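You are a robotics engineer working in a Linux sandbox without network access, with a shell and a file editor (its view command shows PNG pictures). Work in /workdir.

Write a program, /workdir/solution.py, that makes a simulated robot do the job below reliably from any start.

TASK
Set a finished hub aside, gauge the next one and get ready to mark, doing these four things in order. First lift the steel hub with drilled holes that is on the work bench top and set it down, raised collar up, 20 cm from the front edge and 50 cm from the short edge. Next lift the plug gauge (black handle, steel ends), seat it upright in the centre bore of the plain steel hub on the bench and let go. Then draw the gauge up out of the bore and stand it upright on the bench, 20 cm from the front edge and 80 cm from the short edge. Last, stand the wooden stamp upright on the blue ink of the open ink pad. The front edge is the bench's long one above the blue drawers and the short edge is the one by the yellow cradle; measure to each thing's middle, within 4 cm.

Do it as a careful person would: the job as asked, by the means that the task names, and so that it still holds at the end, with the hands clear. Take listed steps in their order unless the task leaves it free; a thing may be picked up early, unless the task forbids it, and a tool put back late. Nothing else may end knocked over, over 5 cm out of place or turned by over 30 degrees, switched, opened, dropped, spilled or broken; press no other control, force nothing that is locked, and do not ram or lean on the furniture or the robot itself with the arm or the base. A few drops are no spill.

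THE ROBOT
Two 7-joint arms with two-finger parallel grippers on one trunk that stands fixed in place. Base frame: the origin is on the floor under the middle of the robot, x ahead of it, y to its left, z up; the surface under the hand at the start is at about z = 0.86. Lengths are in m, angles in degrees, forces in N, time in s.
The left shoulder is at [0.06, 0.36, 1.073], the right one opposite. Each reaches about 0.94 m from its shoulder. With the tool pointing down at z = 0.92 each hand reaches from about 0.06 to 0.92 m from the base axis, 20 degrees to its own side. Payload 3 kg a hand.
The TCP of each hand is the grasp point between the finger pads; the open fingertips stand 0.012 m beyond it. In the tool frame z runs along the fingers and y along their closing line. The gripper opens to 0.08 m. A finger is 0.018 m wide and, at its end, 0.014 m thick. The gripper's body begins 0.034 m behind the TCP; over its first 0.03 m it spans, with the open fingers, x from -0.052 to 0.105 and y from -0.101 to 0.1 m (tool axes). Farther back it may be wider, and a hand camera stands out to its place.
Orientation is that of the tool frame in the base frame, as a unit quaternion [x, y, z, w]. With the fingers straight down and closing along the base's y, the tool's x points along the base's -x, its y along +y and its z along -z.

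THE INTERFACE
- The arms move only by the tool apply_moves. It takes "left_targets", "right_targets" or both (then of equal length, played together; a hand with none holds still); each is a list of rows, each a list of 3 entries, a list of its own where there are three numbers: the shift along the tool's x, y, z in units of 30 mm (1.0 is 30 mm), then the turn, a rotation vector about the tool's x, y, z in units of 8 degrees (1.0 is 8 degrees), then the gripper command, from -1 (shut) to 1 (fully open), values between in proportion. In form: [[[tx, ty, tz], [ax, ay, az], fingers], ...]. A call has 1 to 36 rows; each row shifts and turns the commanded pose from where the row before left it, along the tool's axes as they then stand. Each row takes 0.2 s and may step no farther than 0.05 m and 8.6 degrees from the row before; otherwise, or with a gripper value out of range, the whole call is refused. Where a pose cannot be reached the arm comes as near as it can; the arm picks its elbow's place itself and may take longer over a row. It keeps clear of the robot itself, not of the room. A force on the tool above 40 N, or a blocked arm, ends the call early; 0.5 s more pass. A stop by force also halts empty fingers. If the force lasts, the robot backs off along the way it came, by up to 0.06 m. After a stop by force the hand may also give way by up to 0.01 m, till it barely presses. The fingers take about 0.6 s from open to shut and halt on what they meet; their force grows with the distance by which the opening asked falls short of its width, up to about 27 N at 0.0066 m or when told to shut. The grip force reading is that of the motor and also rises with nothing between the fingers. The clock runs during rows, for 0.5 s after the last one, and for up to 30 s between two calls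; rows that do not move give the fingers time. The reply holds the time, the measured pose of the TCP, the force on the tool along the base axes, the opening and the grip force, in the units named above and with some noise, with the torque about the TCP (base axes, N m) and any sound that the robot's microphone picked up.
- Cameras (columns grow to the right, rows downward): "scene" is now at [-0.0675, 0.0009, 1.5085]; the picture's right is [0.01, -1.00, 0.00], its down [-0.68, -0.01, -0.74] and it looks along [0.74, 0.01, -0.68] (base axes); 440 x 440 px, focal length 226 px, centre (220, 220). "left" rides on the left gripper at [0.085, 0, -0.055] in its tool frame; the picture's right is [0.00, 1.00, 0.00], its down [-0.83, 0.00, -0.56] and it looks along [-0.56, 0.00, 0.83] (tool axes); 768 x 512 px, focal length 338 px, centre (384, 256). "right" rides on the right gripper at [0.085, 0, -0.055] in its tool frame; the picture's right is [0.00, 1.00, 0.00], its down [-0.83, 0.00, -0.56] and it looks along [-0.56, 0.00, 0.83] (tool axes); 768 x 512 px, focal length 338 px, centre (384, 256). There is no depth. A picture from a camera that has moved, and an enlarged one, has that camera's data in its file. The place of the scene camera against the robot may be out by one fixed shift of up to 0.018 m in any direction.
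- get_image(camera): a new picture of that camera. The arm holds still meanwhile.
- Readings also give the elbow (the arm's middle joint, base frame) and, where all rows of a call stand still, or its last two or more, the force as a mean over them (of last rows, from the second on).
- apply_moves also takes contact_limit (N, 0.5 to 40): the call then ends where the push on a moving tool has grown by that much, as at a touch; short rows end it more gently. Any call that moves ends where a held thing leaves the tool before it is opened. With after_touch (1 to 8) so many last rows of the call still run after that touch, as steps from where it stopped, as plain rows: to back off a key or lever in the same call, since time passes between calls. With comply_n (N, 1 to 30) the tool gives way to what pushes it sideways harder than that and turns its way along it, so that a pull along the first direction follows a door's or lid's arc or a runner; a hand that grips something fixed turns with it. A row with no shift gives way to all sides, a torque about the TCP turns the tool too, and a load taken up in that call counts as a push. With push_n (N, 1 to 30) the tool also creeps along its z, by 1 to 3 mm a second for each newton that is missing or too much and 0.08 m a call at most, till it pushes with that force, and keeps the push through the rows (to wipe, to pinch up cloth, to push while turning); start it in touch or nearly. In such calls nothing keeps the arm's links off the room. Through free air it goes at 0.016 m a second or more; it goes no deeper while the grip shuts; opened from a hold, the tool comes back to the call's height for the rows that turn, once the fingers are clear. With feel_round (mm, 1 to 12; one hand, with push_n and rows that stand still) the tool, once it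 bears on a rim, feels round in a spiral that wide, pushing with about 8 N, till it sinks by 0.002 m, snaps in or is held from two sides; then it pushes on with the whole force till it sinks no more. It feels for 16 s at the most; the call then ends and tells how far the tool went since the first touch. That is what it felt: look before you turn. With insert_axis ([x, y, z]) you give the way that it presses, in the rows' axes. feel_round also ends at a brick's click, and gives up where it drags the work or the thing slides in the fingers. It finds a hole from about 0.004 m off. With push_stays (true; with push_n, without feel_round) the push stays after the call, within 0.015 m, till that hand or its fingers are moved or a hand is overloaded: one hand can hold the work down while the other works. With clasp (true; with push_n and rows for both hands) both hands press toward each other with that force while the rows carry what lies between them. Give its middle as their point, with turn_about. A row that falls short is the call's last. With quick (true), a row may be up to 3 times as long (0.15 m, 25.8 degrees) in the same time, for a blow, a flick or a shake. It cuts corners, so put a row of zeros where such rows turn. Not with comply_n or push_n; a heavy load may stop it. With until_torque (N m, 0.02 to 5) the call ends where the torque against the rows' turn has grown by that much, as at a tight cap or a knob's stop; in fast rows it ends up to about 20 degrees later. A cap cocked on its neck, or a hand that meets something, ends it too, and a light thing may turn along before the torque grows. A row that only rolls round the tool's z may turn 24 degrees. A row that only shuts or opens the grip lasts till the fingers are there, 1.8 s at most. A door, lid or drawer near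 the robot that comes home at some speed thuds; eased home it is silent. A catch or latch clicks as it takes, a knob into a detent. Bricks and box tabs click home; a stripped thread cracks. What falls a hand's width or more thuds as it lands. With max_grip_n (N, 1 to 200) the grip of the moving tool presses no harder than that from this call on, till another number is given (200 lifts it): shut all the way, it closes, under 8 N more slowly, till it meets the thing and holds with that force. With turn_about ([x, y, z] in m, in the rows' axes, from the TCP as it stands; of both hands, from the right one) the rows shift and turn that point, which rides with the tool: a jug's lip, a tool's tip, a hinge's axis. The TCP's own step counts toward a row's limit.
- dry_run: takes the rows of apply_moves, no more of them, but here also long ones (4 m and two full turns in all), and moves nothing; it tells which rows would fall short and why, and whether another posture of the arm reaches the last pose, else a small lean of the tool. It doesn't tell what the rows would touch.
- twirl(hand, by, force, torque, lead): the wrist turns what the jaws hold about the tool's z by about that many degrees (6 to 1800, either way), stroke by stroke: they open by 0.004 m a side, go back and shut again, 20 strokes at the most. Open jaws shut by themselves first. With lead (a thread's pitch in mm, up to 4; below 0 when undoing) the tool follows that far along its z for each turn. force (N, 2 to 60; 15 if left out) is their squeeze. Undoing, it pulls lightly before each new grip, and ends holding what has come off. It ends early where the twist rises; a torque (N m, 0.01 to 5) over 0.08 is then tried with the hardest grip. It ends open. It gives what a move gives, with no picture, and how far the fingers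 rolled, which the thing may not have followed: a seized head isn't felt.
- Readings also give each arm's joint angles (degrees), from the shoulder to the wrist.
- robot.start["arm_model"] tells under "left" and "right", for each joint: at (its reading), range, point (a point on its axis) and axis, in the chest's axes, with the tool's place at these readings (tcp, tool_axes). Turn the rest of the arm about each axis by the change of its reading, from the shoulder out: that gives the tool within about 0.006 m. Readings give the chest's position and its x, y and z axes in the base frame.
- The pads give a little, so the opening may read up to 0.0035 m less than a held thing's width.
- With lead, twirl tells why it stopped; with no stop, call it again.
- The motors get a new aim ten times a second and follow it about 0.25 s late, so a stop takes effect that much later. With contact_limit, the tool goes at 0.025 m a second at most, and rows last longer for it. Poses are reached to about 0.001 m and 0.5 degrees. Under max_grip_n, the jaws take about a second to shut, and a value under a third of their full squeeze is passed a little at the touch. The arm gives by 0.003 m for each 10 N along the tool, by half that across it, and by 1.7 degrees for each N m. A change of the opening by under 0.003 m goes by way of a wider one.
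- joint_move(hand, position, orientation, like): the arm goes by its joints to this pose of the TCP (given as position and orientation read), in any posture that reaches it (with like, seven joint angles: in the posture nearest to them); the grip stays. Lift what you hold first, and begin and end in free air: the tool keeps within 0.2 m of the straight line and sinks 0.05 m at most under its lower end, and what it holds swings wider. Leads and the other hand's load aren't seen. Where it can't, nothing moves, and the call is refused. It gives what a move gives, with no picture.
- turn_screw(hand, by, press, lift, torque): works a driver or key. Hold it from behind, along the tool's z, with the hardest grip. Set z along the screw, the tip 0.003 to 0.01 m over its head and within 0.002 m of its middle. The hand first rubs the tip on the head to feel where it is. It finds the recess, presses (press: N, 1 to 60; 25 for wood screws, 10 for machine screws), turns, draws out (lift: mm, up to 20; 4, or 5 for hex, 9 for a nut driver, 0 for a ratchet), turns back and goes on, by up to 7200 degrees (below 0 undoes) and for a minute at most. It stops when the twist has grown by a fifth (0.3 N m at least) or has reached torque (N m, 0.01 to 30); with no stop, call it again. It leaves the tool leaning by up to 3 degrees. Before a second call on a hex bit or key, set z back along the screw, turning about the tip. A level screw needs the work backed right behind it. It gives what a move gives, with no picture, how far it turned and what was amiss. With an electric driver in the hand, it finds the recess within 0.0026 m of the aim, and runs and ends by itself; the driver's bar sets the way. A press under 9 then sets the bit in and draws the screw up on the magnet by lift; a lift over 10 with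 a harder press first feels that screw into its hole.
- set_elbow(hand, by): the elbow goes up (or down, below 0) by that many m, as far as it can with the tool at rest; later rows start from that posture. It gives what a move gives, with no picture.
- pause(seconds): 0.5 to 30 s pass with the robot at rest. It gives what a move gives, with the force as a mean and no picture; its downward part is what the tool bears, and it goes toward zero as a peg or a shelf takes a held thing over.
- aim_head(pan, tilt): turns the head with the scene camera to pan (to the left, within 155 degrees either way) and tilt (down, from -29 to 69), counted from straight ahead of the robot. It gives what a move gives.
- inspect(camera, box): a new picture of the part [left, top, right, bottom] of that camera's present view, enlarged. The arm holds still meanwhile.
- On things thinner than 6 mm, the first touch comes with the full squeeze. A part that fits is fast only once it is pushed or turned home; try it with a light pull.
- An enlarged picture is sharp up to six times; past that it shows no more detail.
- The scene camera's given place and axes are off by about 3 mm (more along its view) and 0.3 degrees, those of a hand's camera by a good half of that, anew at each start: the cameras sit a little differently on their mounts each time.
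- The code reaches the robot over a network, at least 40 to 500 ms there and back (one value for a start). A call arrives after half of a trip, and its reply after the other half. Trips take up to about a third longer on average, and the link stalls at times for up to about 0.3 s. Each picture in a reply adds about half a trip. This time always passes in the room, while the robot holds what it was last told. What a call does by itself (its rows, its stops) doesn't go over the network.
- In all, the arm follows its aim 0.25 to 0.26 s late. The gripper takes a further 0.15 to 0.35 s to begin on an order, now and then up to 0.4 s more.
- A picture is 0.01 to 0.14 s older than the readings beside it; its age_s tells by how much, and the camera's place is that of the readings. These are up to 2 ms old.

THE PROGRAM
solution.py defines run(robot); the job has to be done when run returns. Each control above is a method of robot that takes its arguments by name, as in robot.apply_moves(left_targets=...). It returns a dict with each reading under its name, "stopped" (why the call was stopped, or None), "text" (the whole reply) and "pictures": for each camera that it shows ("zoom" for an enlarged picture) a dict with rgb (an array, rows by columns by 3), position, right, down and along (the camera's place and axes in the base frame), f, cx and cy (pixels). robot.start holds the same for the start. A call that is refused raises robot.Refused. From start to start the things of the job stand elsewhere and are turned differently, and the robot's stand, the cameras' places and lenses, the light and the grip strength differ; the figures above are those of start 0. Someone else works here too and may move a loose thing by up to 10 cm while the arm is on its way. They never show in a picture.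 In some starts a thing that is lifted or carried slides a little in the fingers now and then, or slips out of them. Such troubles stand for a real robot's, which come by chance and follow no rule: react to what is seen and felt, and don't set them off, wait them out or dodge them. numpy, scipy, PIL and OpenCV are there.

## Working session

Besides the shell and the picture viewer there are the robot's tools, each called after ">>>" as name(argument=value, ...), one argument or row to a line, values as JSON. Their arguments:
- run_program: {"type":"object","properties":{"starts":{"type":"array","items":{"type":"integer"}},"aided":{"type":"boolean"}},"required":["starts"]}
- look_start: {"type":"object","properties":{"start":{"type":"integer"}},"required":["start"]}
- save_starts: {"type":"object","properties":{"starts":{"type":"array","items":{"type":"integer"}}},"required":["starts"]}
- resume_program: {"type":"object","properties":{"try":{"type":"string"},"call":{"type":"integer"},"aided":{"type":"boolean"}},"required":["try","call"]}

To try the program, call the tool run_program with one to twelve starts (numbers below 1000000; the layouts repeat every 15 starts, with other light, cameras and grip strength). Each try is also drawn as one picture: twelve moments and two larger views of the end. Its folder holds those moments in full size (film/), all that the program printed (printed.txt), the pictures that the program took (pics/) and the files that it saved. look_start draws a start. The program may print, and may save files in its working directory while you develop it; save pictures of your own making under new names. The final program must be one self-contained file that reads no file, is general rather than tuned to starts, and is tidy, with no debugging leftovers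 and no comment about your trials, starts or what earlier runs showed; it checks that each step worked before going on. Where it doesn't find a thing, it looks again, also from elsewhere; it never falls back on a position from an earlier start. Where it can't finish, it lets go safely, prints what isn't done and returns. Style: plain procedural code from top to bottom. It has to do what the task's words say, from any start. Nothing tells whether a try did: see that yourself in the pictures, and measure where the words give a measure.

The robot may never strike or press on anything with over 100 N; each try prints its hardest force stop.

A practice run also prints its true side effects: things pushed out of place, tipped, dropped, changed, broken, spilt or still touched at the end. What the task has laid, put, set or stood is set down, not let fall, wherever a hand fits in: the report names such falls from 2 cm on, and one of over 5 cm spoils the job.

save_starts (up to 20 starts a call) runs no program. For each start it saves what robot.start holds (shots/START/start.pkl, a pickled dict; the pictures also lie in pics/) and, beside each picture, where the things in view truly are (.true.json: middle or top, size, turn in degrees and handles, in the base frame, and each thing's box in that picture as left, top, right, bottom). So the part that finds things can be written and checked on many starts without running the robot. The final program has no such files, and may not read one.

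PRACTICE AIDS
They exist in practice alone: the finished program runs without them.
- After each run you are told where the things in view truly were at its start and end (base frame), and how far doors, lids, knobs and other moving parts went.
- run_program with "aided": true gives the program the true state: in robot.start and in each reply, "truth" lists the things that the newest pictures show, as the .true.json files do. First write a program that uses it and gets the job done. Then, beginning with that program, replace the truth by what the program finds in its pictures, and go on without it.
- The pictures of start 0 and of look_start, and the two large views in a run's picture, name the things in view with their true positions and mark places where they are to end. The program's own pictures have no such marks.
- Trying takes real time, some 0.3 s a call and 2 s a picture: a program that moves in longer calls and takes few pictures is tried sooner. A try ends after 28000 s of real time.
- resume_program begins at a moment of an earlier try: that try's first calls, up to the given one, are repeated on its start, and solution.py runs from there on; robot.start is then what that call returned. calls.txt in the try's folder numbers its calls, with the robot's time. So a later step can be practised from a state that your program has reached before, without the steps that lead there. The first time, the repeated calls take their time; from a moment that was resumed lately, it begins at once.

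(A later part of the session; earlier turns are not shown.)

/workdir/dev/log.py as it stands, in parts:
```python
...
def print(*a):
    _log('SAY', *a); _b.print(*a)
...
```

>>> resume_program(
  try="016_start1",
  call=17,
  aided=true,
)

```text
start 1: the program ran to its end; ended at 106 s after 48 calls; force stops 0; side effects: none; picture: runs/021_start1/film.png
truly, at the start (base frame, m): drilled steel hub middle [0.736, 0.253, 0.877], turned -172.0 degrees; work bench top [0.79, -0.3, 0.86], turned -90.0 degrees; bore plug gauge middle [0.786, 0.044, 0.93], turned -93.0 degrees; hub bore top [0.753, -0.224, 0.86], turned 64.0 degrees; rubber stamp middle [0.555, -0.226, 0.899], turned 116.0 degrees; ink pad top [0.496, -0.422, 0.874], turned -21.0 degrees; ink pad middle [0.509, -0.388, 0.868], turned -21.0 degrees; plain steel hub middle [0.753, -0.224, 0.877], turned 104.0 degrees; left bench drawer middle [0.541, 0.2, 0.731], slid to 0.0 (shut 0.0, open 0.34)
truly, at the end (base frame, m): drilled steel hub middle [0.736, 0.253, 0.877], turned -172.0 degrees; work bench top [0.79, -0.3, 0.86], turned -90.0 degrees; bore plug gauge middle [0.786, 0.044, 0.93], turned -93.0 degrees; hub bore top [0.753, -0.224, 0.86], turned 64.0 degrees; rubber stamp middle [0.555, -0.226, 0.899], turned 116.0 degrees; ink pad top [0.496, -0.422, 0.874], turned -21.0 degrees; left bench drawer middle [0.541, 0.2, 0.731], slid to 0.0 (shut 0.0, open 0.34); wire brush middle [1.04, 0.22, 0.88], turned -87.0 degrees; ink pad middle [0.509, -0.388, 0.868], turned -21.0 degrees; paint brush middle [1.14, 0.22, 0.868], turned -94.0 degrees
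truly, parts that move: left bench drawer slides from 0 (shut) to 340 (open) mm: 0 at the start, 0 to 0 on the way, 0 at the end
0 0 at 0.6 0.2 z 26.1
1.2 0 at 1.0 -0.9 z 26.0
-1.2 0 at -2.8 -0.3 z 26.1
0 1.2 at -0.4 1.9 z 26.0
0 -1.2 at -0.6 -0.0 z 25.9
1 1 at 0.2 0.7 z 26.0
-1 -1 at -0.8 -1.6 z 25.9
1 -1 at -0.2 -0.7 z 26.0
-1 1 at -1.0 0.5 z 26.1
-2.5 0 at -2.1 0.6 z 25.8
2.5 0 at 2.5 -0.3 z 26.3
```

```bash
cd /workdir && cat > solution.py <<'E'
def run(robot):
    row = [[[0, 0, 0], [0, 0, 0], -1]]
    robot.apply_moves(left_targets=row * 6, right_targets=row * 6)
    r = [robot.pause(seconds=0.5) for _ in range(3)]
    print("GRIP", [round(sum(x[h + "_grip_force"] for x in r) / 3, 1) for h in ("left", "right")])
E
```

```text
(no output)
```

>>> run_program(
  starts=[0,2,3,4,5,6,7,8],
  aided=true,
)

```text
start 0: the program ran to its end; ended at 6 s after 4 calls; force stops 0; side effects: none; picture: runs/022_start0/film.png
truly, at the start (base frame, m): drilled steel hub middle [0.75, 0.333, 0.877], turned 69.0 degrees; work bench top [0.69, -0.25, 0.86], turned -90.0 degrees; bore plug gauge middle [0.824, 0.102, 0.93], turned 59.0 degrees; hub bore top [0.653, -0.084, 0.86], turned 131.0 degrees; rubber stamp middle [0.468, -0.107, 0.899], turned 14.0 degrees; ink pad top [0.493, -0.527, 0.874], turned -48.0 degrees; plain steel hub middle [0.653, -0.084, 0.877], turned 171.0 degrees; ink pad middle [0.52, -0.503, 0.868], turned -48.0 degrees; left bench drawer middle [0.441, 0.25, 0.731], slid to 0.0 (shut 0.0, open 0.34); small spray bottle trigger middle [0.911, 0.02, 1.04], turned to -0.0 degrees (shut 0.0, open 20.0)
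truly, at the end (base frame, m): drilled steel hub middle [0.75, 0.333, 0.877], turned 69.0 degrees; work bench top [0.69, -0.25, 0.86], turned -90.0 degrees; bore plug gauge middle [0.824, 0.102, 0.93], turned 59.0 degrees; hub bore top [0.653, -0.084, 0.86], turned 131.0 degrees; rubber stamp middle [0.468, -0.107, 0.899], turned 14.0 degrees; ink pad top [0.493, -0.527, 0.874], turned -48.0 degrees; plain steel hub middle [0.653, -0.084, 0.877], turned 171.0 degrees; ink pad middle [0.52, -0.503, 0.868], turned -48.0 degrees; left bench drawer middle [0.441, 0.25, 0.731], slid to 0.0 (shut 0.0, open 0.34); small spray bottle trigger middle [0.911, 0.02, 1.04], turned to -0.0 degrees (shut 0.0, open 20.0)
truly, parts that move: left bench drawer slides from 0 (shut) to 340 (open) mm: 0 at the start, 0 to 0 on the way, 0 at the end; small spray bottle trigger turns from 0 (shut) to 20 (open) degrees: -0 at the start, -0 to -0 on the way, -0 at the end
GRIP [20.6, 18.2]

start 2: the program ran to its end; ended at 6 s after 4 calls; force stops 0; side effects: none; picture: runs/022_start2/film.png
truly, at the start (base frame, m): drilled steel hub middle [0.657, 0.223, 0.877], turned 36.0 degrees; work bench top [0.64, -0.25, 0.86], turned -90.0 degrees; bore plug gauge middle [0.888, -0.098, 0.93], turned -170.0 degrees; hub bore top [0.653, -0.14, 0.86], turned 16.0 degrees; rubber stamp middle [0.338, -0.24, 0.899], turned -26.0 degrees; ink pad top [0.356, -0.374, 0.874], turned -121.0 degrees; small spray bottle trigger middle [0.861, 0.02, 1.04], turned to -0.0 degrees (shut 0.0, open 20.0); plain steel hub middle [0.653, -0.14, 0.877], turned 56.0 degrees; ink pad middle [0.387, -0.392, 0.868], turned -121.0 degrees; small spray bottle middle [0.89, 0.01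, 0.972], turned -20.0 degrees; wire brush middle [0.89, 0.27, 0.88], turned -87.0 degrees
truly, at the end (base frame, m): drilled steel hub middle [0.657, 0.223, 0.877], turned 36.0 degrees; work bench top [0.64, -0.25, 0.86], turned -90.0 degrees; bore plug gauge middle [0.888, -0.098, 0.93], turned -170.0 degrees; hub bore top [0.653, -0.14, 0.86], turned 16.0 degrees; rubber stamp middle [0.338, -0.24, 0.899], turned -26.0 degrees; ink pad top [0.356, -0.374, 0.874], turned -121.0 degrees; small spray bottle trigger middle [0.861, 0.02, 1.04], turned to -0.0 degrees (shut 0.0, open 20.0); plain steel hub middle [0.653, -0.14, 0.877], turned 56.0 degrees; ink pad middle [0.387, -0.392, 0.868], turned -121.0 degrees; small spray bottle middle [0.89, 0.01, 0.972], turned -20.0 degrees; wire brush middle [0.89, 0.27, 0.88], turned -87.0 degrees
truly, parts that move: small spray bottle trigger turns from 0 (shut) to 20 (open) degrees: -0 at the start, -0 to -0 on the way, -0 at the end
GRIP [27.9, 31.2]

start 3: the program ran to its end; ended at 6 s after 4 calls; force stops 0; side effects: none; picture: runs/022_start3/film.png
truly, at the start (base frame, m): drilled steel hub middle [0.848, 0.31, 0.877], turned 163.0 degrees; work bench top [0.79, -0.25, 0.86], turned -90.0 degrees; bore plug gauge middle [0.63, 0.1, 0.93], turned 108.0 degrees; hub bore top [0.798, -0.013, 0.86], turned -37.0 degrees; rubber stamp middle [0.418, -0.103, 0.899], turned 98.0 degrees; ink pad top [0.658, -0.375, 0.874], turned 112.0 degrees; ink pad middle [0.625, -0.389, 0.868], turned 112.0 degrees; plain steel hub middle [0.798, -0.013, 0.877], turned 3.0 degrees; left bench drawer middle [0.541, 0.25, 0.731], slid to 0.0 (shut 0.0, open 0.34); right bench drawer middle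 [0.541, -0.47, 0.731], slid to 0.0 (shut 0.0, open 0.34)
truly, at the end (base frame, m): drilled steel hub middle [0.848, 0.31, 0.877], turned 163.0 degrees; work bench top [0.79, -0.25, 0.86], turned -90.0 degrees; bore plug gauge middle [0.63, 0.1, 0.93], turned 108.0 degrees; hub bore top [0.798, -0.013, 0.86], turned -37.0 degrees; rubber stamp middle [0.418, -0.103, 0.899], turned 98.0 degrees; ink pad top [0.658, -0.375, 0.874], turned 112.0 degrees; ink pad middle [0.625, -0.389, 0.868], turned 112.0 degrees; plain steel hub middle [0.798, -0.013, 0.877], turned 3.0 degrees; left bench drawer middle [0.541, 0.25, 0.731], slid to 0.0 (shut 0.0, open 0.34); right bench drawer middle [0.541, -0.47, 0.731], slid to 0.0 (shut 0.0, open 0.34)
truly, parts that move: left bench drawer slides from 0 (shut) to 340 (open) mm: 0 at the start, 0 to 0 on the way, 0 at the end; right bench drawer slides from 0 (shut) to 340 (open) mm: 0 at the start, 0 to 0 on the way, 0 at the end
GRIP [24.1, 25.7]

start 4: the program ran to its end; ended at 6 s after 4 calls; force stops 0; side effects: none; picture: runs/022_start4/film.png
truly, at the start (base frame, m): drilled steel hub middle [0.715, 0.107, 0.877], turned -144.0 degrees; work bench top [0.69, -0.3, 0.86], turned -90.0 degrees; bore plug gauge middle [0.529, 0.099, 0.93], turned 7.0 degrees; hub bore top [0.7, -0.247, 0.86], turned -126.0 degrees; rubber stamp middle [0.421, -0.172, 0.899], turned 111.0 degrees; ink pad top [0.599, -0.42, 0.874], turned 156.0 degrees; ink pad middle [0.584, -0.453, 0.868], turned 156.0 degrees; plain steel hub middle [0.7, -0.247, 0.877], turned -86.0 degrees
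truly, at the end (base frame, m): drilled steel hub middle [0.715, 0.107, 0.877], turned -144.0 degrees; work bench top [0.69, -0.3, 0.86], turned -90.0 degrees; bore plug gauge middle [0.529, 0.099, 0.93], turned 7.0 degrees; hub bore top [0.7, -0.247, 0.86], turned -126.0 degrees; rubber stamp middle [0.421, -0.172, 0.899], turned 111.0 degrees; ink pad top [0.599, -0.42, 0.874], turned 156.0 degrees; ink pad middle [0.584, -0.453, 0.868], turned 156.0 degrees; plain steel hub middle [0.7, -0.247, 0.877], turned -86.0 degrees
GRIP [18.9, 18.9]

start 5: the program ran to its end; ended at 6 s after 4 calls; force stops 0; side effects: none; picture: runs/022_start5/film.png
truly, at the start (base frame, m): drilled steel hub middle [0.626, 0.317, 0.877], turned 86.0 degrees; work bench top [0.74, -0.25, 0.86], turned -90.0 degrees; bore plug gauge middle [0.65, 0.035, 0.93], turned 14.0 degrees; hub bore top [0.716, -0.12, 0.86], turned 59.0 degrees; rubber stamp middle [0.526, -0.118, 0.899], turned -122.0 degrees; ink pad top [0.396, -0.155, 0.874], turned 17.0 degrees; ink pad middle [0.385, -0.12, 0.868], turned 17.0 degrees; plain steel hub middle [0.716, -0.12, 0.877], turned 99.0 degrees; left bench drawer middle [0.491, 0.25, 0.731], slid to 0.0 (shut 0.0, open 0.34)
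truly, at the end (base frame, m): drilled steel hub middle [0.626, 0.317, 0.877], turned 86.0 degrees; work bench top [0.74, -0.25, 0.86], turned -90.0 degrees; bore plug gauge middle [0.65, 0.035, 0.93], turned 14.0 degrees; hub bore top [0.716, -0.12, 0.86], turned 59.0 degrees; rubber stamp middle [0.526, -0.118, 0.899], turned -122.0 degrees; ink pad top [0.396, -0.155, 0.874], turned 17.0 degrees; ink pad middle [0.385, -0.12, 0.868], turned 17.0 degrees; plain steel hub middle [0.716, -0.12, 0.877], turned 99.0 degrees; left bench drawer middle [0.491, 0.25, 0.731], slid to 0.0 (shut 0.0, open 0.34)
truly, parts that move: left bench drawer slides from 0 (shut) to 340 (open) mm: 0 at the start, 0 to 0 on the way, 0 at the end
GRIP [18.7, 19.0]

start 6: the program ran to its end; ended at 7 s after 4 calls; force stops 0; side effects: none; picture: runs/022_start6/film.png
truly, at the start (base frame, m): drilled steel hub middle [0.727, 0.317, 0.877], turned 166.0 degrees; work bench top [0.79, -0.2, 0.86], turned -90.0 degrees; bore plug gauge middle [0.657, 0.076, 0.93], turned 14.0 degrees; hub bore top [0.814, -0.182, 0.86], turned 46.0 degrees; rubber stamp middle [0.441, -0.065, 0.899], turned -88.0 degrees; ink pad top [0.518, -0.4, 0.874], turned 89.0 degrees; ink pad middle [0.482, -0.399, 0.868], turned 89.0 degrees; plain steel hub middle [0.814, -0.182, 0.877], turned 86.0 degrees; left bench drawer middle [0.541, 0.3, 0.731], slid to 0.0 (shut 0.0, open 0.34); small spray bottle trigger middle [1.011, 0.07, 1.04], turned to -0.0 degrees (shut 0.0, open 20.0)
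truly, at the end (base frame, m): drilled steel hub middle [0.727, 0.317, 0.877], turned 166.0 degrees; work bench top [0.79, -0.2, 0.86], turned -90.0 degrees; bore plug gauge middle [0.657, 0.076, 0.93], turned 14.0 degrees; hub bore top [0.814, -0.182, 0.86], turned 46.0 degrees; rubber stamp middle [0.441, -0.065, 0.899], turned -88.0 degrees; ink pad top [0.518, -0.4, 0.874], turned 89.0 degrees; ink pad middle [0.482, -0.399, 0.868], turned 89.0 degrees; plain steel hub middle [0.814, -0.182, 0.877], turned 86.0 degrees; left bench drawer middle [0.541, 0.3, 0.731], slid to 0.0 (shut 0.0, open 0.34); small spray bottle trigger middle [1.011, 0.07, 1.04], turned to -0.0 degrees (shut 0.0, open 20.0)
truly, parts that move: left bench drawer slides from 0 (shut) to 340 (open) mm: 0 at the start, 0 to 0 on the way, 0 at the end; small spray bottle trigger turns from 0 (shut) to 20 (open) degrees: -0 at the start, -0 to -0 on the way, -0 at the end
GRIP [28.9, 28.7]

start 7: the program ran to its end; ended at 6 s after 4 calls; force stops 0; side effects: none; picture: runs/022_start7/film.png
truly, at the start (base frame, m): drilled steel hub middle [0.764, 0.398, 0.877], turned 94.0 degrees; work bench top [0.69, -0.3, 0.86], turned -90.0 degrees; bore plug gauge middle [0.535, 0.12, 0.93], turned 132.0 degrees; hub bore top [0.706, -0.068, 0.86], turned -8.0 degrees; rubber stamp middle [0.617, -0.243, 0.899], turned 88.0 degrees; ink pad top [0.475, -0.362, 0.874], turned 35.0 degrees; ink pad middle [0.454, -0.332, 0.868], turned 35.0 degrees; plain steel hub middle [0.706, -0.068, 0.877], turned 32.0 degrees; small spray bottle trigger middle [0.911, -0.03, 1.04], turned to -0.0 degrees (shut 0.0, open 20.0); small spray bottle middle [0.94, -0.04, 0.972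], turned -20.0 degrees
truly, at the end (base frame, m): drilled steel hub middle [0.764, 0.398, 0.877], turned 94.0 degrees; work bench top [0.69, -0.3, 0.86], turned -90.0 degrees; bore plug gauge middle [0.535, 0.12, 0.93], turned 132.0 degrees; hub bore top [0.706, -0.068, 0.86], turned -8.0 degrees; rubber stamp middle [0.617, -0.243, 0.899], turned 88.0 degrees; ink pad top [0.475, -0.362, 0.874], turned 35.0 degrees; ink pad middle [0.454, -0.332, 0.868], turned 35.0 degrees; plain steel hub middle [0.706, -0.068, 0.877], turned 32.0 degrees; small spray bottle trigger middle [0.911, -0.03, 1.04], turned to -0.0 degrees (shut 0.0, open 20.0); small spray bottle middle [0.94, -0.04, 0.972], turned -20.0 degrees
truly, parts that move: small spray bottle trigger turns from 0 (shut) to 20 (open) degrees: -0 at the start, -0 to -0 on the way, -0 at the end
GRIP [33.2, 33.2]

start 8: the program ran to its end; ended at 6 s after 4 calls; force stops 0; side effects: none; picture: runs/022_start8/film.png
truly, at the start (base frame, m): drilled steel hub middle [0.728, 0.063, 0.877], turned 118.0 degrees; work bench top [0.74, -0.3, 0.86], turned -90.0 degrees; bore plug gauge middle [0.55, -0.077, 0.93], turned -104.0 degrees; hub bore top [0.733, -0.323, 0.86], turned -164.0 degrees; rubber stamp middle [0.563, -0.15, 0.899], turned 83.0 degrees; ink pad top [0.571, -0.543, 0.874], turned 93.0 degrees; ink pad middle [0.535, -0.545, 0.868], turned 93.0 degrees; plain steel hub middle [0.733, -0.323, 0.877], turned -124.0 degrees; small spray bottle trigger middle [0.961, -0.03, 1.04], turned to -0.0 degrees (shut 0.0, open 20.0); left bench drawer middle [0.491, 0.2, 0.731], slid to 0.0 (shut 0.0, open 0.34)
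truly, at the end (base frame, m): drilled steel hub middle [0.728, 0.063, 0.877], turned 118.0 degrees; work bench top [0.74, -0.3, 0.86], turned -90.0 degrees; bore plug gauge middle [0.55, -0.077, 0.93], turned -104.0 degrees; hub bore top [0.733, -0.323, 0.86], turned -164.0 degrees; rubber stamp middle [0.563, -0.15, 0.899], turned 83.0 degrees; ink pad top [0.571, -0.543, 0.874], turned 93.0 degrees; ink pad middle [0.535, -0.545, 0.868], turned 93.0 degrees; plain steel hub middle [0.733, -0.323, 0.877], turned -124.0 degrees; small spray bottle trigger middle [0.961, -0.03, 1.04], turned to -0.0 degrees (shut 0.0, open 20.0); left bench drawer middle [0.491, 0.2, 0.731], slid to 0.0 (shut 0.0, open 0.34)
truly, parts that move: small spray bottle trigger turns from 0 (shut) to 20 (open) degrees: -0 at the start, -0 to -0 on the way, -0 at the end; left bench drawer slides from 0 (shut) to 340 (open) mm: 0 at the start, 0 to 0 on the way, 0 at the end
GRIP [22.8, 22.9]
```

```bash
cd /workdir && dev/build.sh && wc -l src/*.py dev/log.py && cat dev/build.sh && cat src/p0_head.py src/p1_pictures.py
```

```text
1592 solution.py
   84 src/p0_head.py
  180 src/p1_pictures.py
  370 src/p2_find.py
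   80 src/p3_map.py
  200 src/p4_paths.py
  166 src/p5_robot.py
  133 src/p6_plans.py
  308 src/p7_steps.py
   71 dev/log.py
 1592 total
#!/bin/bash
cd /workdir; cat src/p*.py > solution.py; [ "$1" = final ] || cat dev/log.py >> solution.py; python -m py_compile solution.py && wc -l solution.py
"""Set the drilled hub aside, gauge the plain hub, stand the gauge down and ink the stamp.

Lengths are in metres, angles in degrees and forces in newtons. A pose is a pair of a position
and a rotation matrix in the base frame. The origin of a thing is the middle of its underside.
"""
import itertools

import cv2
import numpy as np
from scipy import ndimage
from scipy.spatial.transform import Rotation

HANDS = ("left", "right")
THINGS = ("drilled hub", "plain hub", "gauge", "stamp", "ink")
UP = np.array([0.0, 0.0, 1.0])
BENCH_Z = 0.86

# Round things as stacks of cylinders: (radius, bottom, top).
HUB_RADIUS = 0.095
BORE_RADIUS = 0.023
HUB = [(0.0945, 0.0, 0.0135), (0.0375, 0.0135, 0.0335)]
HUB_CHAMFERS = [((0.0245, 0.034), (0.023, 0.0325)), ((0.0365, 0.034), (0.038, 0.0325)),
                ((0.0932, 0.014), (0.095, 0.0122))]
HUB_HOLES = [(0.013, 0.066, 0), (0.006, 0.078, 30), (0.006, 0.078, 60), (0.0045, 0.054, 45)]
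GAUGE = [(0.0228, 0.001, 0.030), (0.0095, 0.030, 0.124), (0.023, 0.124, 0.140)]
STAMP_BASE = (0.031, 0.016, 0.016)
STAMP_KNOB = [(0.012, 0.018), (0.007, 0.033), (0.011, 0.047), (0.016, 0.056), (0.016, 0.066),
              (0.011, 0.074), (0.004, 0.078)]
INK_SIZE = (0.096, 0.058)
INK_HEIGHT = 0.014


class Trouble(Exception):
    """A step did not go as planned."""


# ---------------------------------------------------------------- geometry

def unit(vector):
    return vector / np.maximum(np.linalg.norm(vector, axis=-1, keepdims=True), 1e-9)


def turn(axis, degrees):
    return Rotation.from_rotvec(unit(np.asarray(axis, float)) * np.radians(degrees)).as_matrix()


def heading(degrees):
    return np.array([np.cos(np.radians(degrees)), np.sin(np.radians(degrees)), 0.0])


def bearing(vector):
    return float(np.degrees(np.arctan2(vector[1], vector[0])))


def angle_between(first, second):
    return float(np.degrees(np.arccos(np.clip(unit(first) @ unit(second), -1, 1))))


def on_bench(point, height=0.0):
    return np.array([point[0], point[1], BENCH_Z + height])


def flat_distance(first, second):
    return float(np.hypot(first[0] - second[0], first[1] - second[1]))


def circle(radius, height, count):
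    angles = np.linspace(0, 2 * np.pi, count, endpoint=False)
    return np.stack([radius * np.cos(angles), radius * np.sin(angles), np.full(count, height)], 1)


def box_corners(*axes):
    return np.array(list(itertools.product(*axes)), float)


def best_on_grid(score, start, spans, counts):
    """Maximise a vectorised score on ever finer grids round the best point so far."""
    best, spans = np.array(start, float), np.array(spans, float)
    for count in counts:
        grid = best + np.array(list(itertools.product(*[np.linspace(-s, s, count) for s in spans])))
        scores = score(grid)
        best, spans = grid[np.argmax(scores)], spans * 2.5 / (count - 1)
    return best, float(np.max(scores))


# ---------------------------------------------------------------- pictures

def project(view, points):
    offset = points - view["position"]
    scale = view["f"] / np.maximum(offset @ view["along"], 1e-3)
    return np.stack([view["cx"] - 0.5 + scale * (offset @ view["right"]),
                     view["cy"] - 0.5 + scale * (offset @ view["down"])], -1)


def rays(view, pixels):
    """Directions through pixels, scaled to unit depth."""
    return (view["along"] + (pixels[..., :1] + 0.5 - view["cx"]) / view["f"] * view["right"]
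            + (pixels[..., 1:] + 0.5 - view["cy"]) / view["f"] * view["down"])


def at_height(view, pixels, height):
    """Where the rays through pixels meet a level plane that high above the bench."""
    ray = rays(view, np.asarray(pixels, float))
    drop = BENCH_Z + height - view["position"][2]
    return view["position"] + ray * drop / np.minimum(ray[..., 2:], -1e-3)


def sample(view, image, points):
    """Values of an image of this view at 3D points; zero outside the picture."""
    pixels = np.clip(project(view, points), -1e4, 1e4).astype(np.float32)
    values = cv2.remap(image, pixels.reshape(-1, pixels.shape[-2], 2), None, cv2.INTER_LINEAR)
    return values.reshape(pixels.shape[:-1] + image.shape[2:])


def silhouette(view, hulls):
    mask = np.zeros(view["rgb"].shape[:2], np.uint8)
    for points in hulls:
        pixels = np.round(np.clip(project(view, points), -4000, 4000) * 16).astype(np.int32)
        cv2.fillConvexPoly(mask, cv2.convexHull(pixels), 1, shift=4)
    return mask


def finger_hulls(pose, gap):
    hulls = []
    for side in (1, -1):
        pad = box_corners((-0.011, 0.011), (gap / 2 - 0.003, gap / 2 + 0.017), (-0.008, 0.013))
        shank = np.vstack([box_corners((-0.011, 0.011), (gap / 2 + 0.006, gap / 2 + 0.018), (-0.004,)),
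                           box_corners((-0.014, 0.014), (gap / 2 + 0.004, gap / 2 + 0.046), (-0.045,))])
        hulls += [pose[0] + (part * (1, side, 1)) @ pose[1].T for part in (pad, shank)]
    return hulls


def camera_axes(picture):
    return Rotation.from_matrix(np.column_stack([picture[k] for k in ("right", "down", "along")])).as_matrix()


def new_lens(picture, pose):
    """How a hand camera is said to sit on its tool, with no corrections yet."""
    return {"place": pose[1].T @ (picture["position"] - pose[0]), "axes": pose[1].T @ camera_axes(picture),
            "shift": np.zeros(3), "gain": np.ones(3)}


def make_view(picture, gap, lens):
    """A hand camera's picture with its place and colours corrected and the fingers masked."""
    rotation = camera_axes(picture) @ lens["axes"].T
    view = dict(picture, picture=picture, gap=gap, pose=(picture["position"] - rotation @ lens["place"], rotation))
    view["position"] = picture["position"] + rotation @ lens["shift"]
    view["image"] = picture["rgb"].astype(np.float32) * lens["gain"].astype(np.float32)
    view["free"] = 1 - silhouette(view, finger_hulls(view["pose"], gap)).astype(np.float32)
    return view


def level_grid(xs, ys, height):
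    return np.stack(np.broadcast_arrays(xs[:, None], ys[None, :], BENCH_Z + height), -1)


def calibrate_lens(views, lens):
    """Colour gains that make the bench mid grey, and the camera's offset from its given place.

    The offset is found from the borders between the black pads and the grey fingers.
    """
    first = views[0]
    bench = level_grid(np.arange(0.42, 0.85, 0.01), np.arange(-0.5, 0.55, 0.01), 0.0)
    colours = np.vstack([sample(view, view["image"], bench)[sample(view, view["free"], bench) > 0.99]
                         for view in views])
    gain = 128 / np.maximum(np.median(colours, 0), 10)

    grey = cv2.GaussianBlur(np.median([view["image"].mean(2) for view in views], 0), (0, 0), 1.0)
    run = np.linspace(0.12, 0.88, 12)[:, None]
    corner = np.array([0.009, first["gap"] / 2 + 0.0092, -0.005])
    border = np.vstack([corner + run * (0, 0, 0.0155), corner + run * (-0.018, 0, 0)])
    position, rotation = first["pose"]

    def contrast(shifts):
        total = 0
        for side, outward in itertools.product((1, -1), (1, -1)):
            points = (border + (0, outward * 0.0005, 0)) * (1, side, 1) - shifts[:, None]
            total = total + outward * sample(first, grey, position + points @ rotation.T).mean(1)
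        return total

    shift, _ = best_on_grid(contrast, np.zeros(3), [0.005] * 3, (17, 7, 7))
    return {"gain": lens["gain"] * gain, "shift": lens["shift"] + shift}


def edge_field(view, blur):
    """Per pixel, the direction of the edge as a doubled angle, weighted by its soft strength."""
    key = ("edges", blur)
    if key not in view:
        brightness_and_tint = np.array([[1 / 3, 1 / 3, 1 / 3], [2, -4, 2]], np.float32)
        image = cv2.GaussianBlur(view["image"] @ brightness_and_tint.T, (0, 0), blur)
        gx = cv2.Sobel(image, cv2.CV_32F, 1, 0, scale=blur / 8)
        gy = cv2.Sobel(image, cv2.CV_32F, 0, 1, scale=blur / 8)
        xx, yy, xy = (gx * gx).sum(2), (gy * gy).sum(2), (gx * gy).sum(2)
        strength = np.sqrt(xx + yy) + 1e-3
        weight = view["free"] / (strength * (strength + 6))
        view[key] = np.dstack([(xx - yy) * weight, 2 * xy * weight])
    return view[key]


def edge_support(view, blur, points, tangents):
    """How well the picture shows an edge at each 3D point that runs along its tangent."""
    run = unit(project(view, points + 0.001 * tangents) - project(view, points))
    field = sample(view, edge_field(view, blur), points)
    return -(field[..., 0] * (run[..., 0] ** 2 - run[..., 1] ** 2)
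             + field[..., 1] * 2 * run[..., 0] * run[..., 1])


def hidden_by(cylinder, points, eye):
    radius, bottom, top = cylinder
    ray = eye - points
    a = np.maximum((ray[:, :2] ** 2).sum(1), 1e-12)
    b = (ray[:, :2] * points[:, :2]).sum(1)
    c = (points[:, :2] ** 2).sum(1) - (radius - 0.0005) ** 2
    root = np.sqrt(np.maximum(b * b - a * c, 0))
    rise = np.where(np.abs(ray[:, 2]) < 1e-9, 1e-9, ray[:, 2])
    ends = np.sort([(bottom + 0.0005 - points[:, 2]) / rise, (top - 0.0005 - points[:, 2]) / rise], 0)
    enter = np.maximum(np.maximum((-b - root) / a, ends[0]), 0)
    return np.minimum(np.minimum((-b + root) / a, ends[1]), 1) > enter + 1e-6


def outline(cylinders, eye, rings=()):
    """Visible edge points and their tangents of a stack of cylinders, in its own frame."""
    points, tangents = [], []
    for radius, height in [(c[0], z) for c in cylinders for z in c[1:]] + list(rings):
        ring = circle(radius, height, int(np.clip(radius * 1800, 16, 72)))
        points.append(ring)
        tangents.append(unit(np.cross(UP, ring)))
    for radius, bottom, top in cylinders:
        distance = np.hypot(*eye[:2])
        if distance > radius * 1.5:
            for side in (1, -1):
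                flank = radius * heading(bearing(eye) + side * np.degrees(np.arccos(radius / distance)))
                heights = np.arange(bottom + 0.002, top, 0.004)
                points.append(flank + heights[:, None] * UP)
                tangents.append(np.tile(UP, (len(heights), 1)))
    points, tangents = np.vstack(points), np.vstack(tangents)
    seen = ~np.any([hidden_by(cylinder, points, eye) for cylinder in cylinders], 0)
    return points[seen], tangents[seen]


def colour_masks(view):
    """Soft masks of the colours by which the things are known."""
    if "masks" not in view:
        image = cv2.GaussianBlur(view["image"], (0, 0), 0.7)
        hue, saturation, value = cv2.split(cv2.cvtColor(image / 255, cv2.COLOR_RGB2HSV))
        chroma = saturation * value
        masks = {
            "green": (hue > 95) & (hue < 165) & (saturation > 0.3) & (chroma > 0.08),
            "red": ((hue > 335) | (hue < 14)) & (saturation > 0.4) & (chroma > 0.08),
            "blue": (hue > 205) & (hue < 245) & (saturation > 0.33) & (chroma > 0.15),
            "wood": (hue > 14) & (hue < 42) & (saturation > 0.22) & (saturation < 0.8) & (chroma > 0.09),
            "black": (value < 0.28) & (chroma < 0.1),
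            "steel": (saturation < 0.3) & ((image @ (0.5, -1, 0.5) > 4.5 * value) | (view["rgb"].max(2) > 250)),
        }
        view["masks"] = {name: mask * view["free"] for name, mask in masks.items()}
    return view["masks"]


def blobs(mask, least):
    """Middles and pixel lists of the connected patches of a mask."""
    count, labels, stats, middles = cv2.connectedComponentsWithStats((mask > 0.5).astype(np.uint8))
    return [(middles[i], np.argwhere(labels == i)[:, ::-1].astype(float))
            for i in range(1, count) if stats[i, cv2.CC_STAT_AREA] >= least]
```

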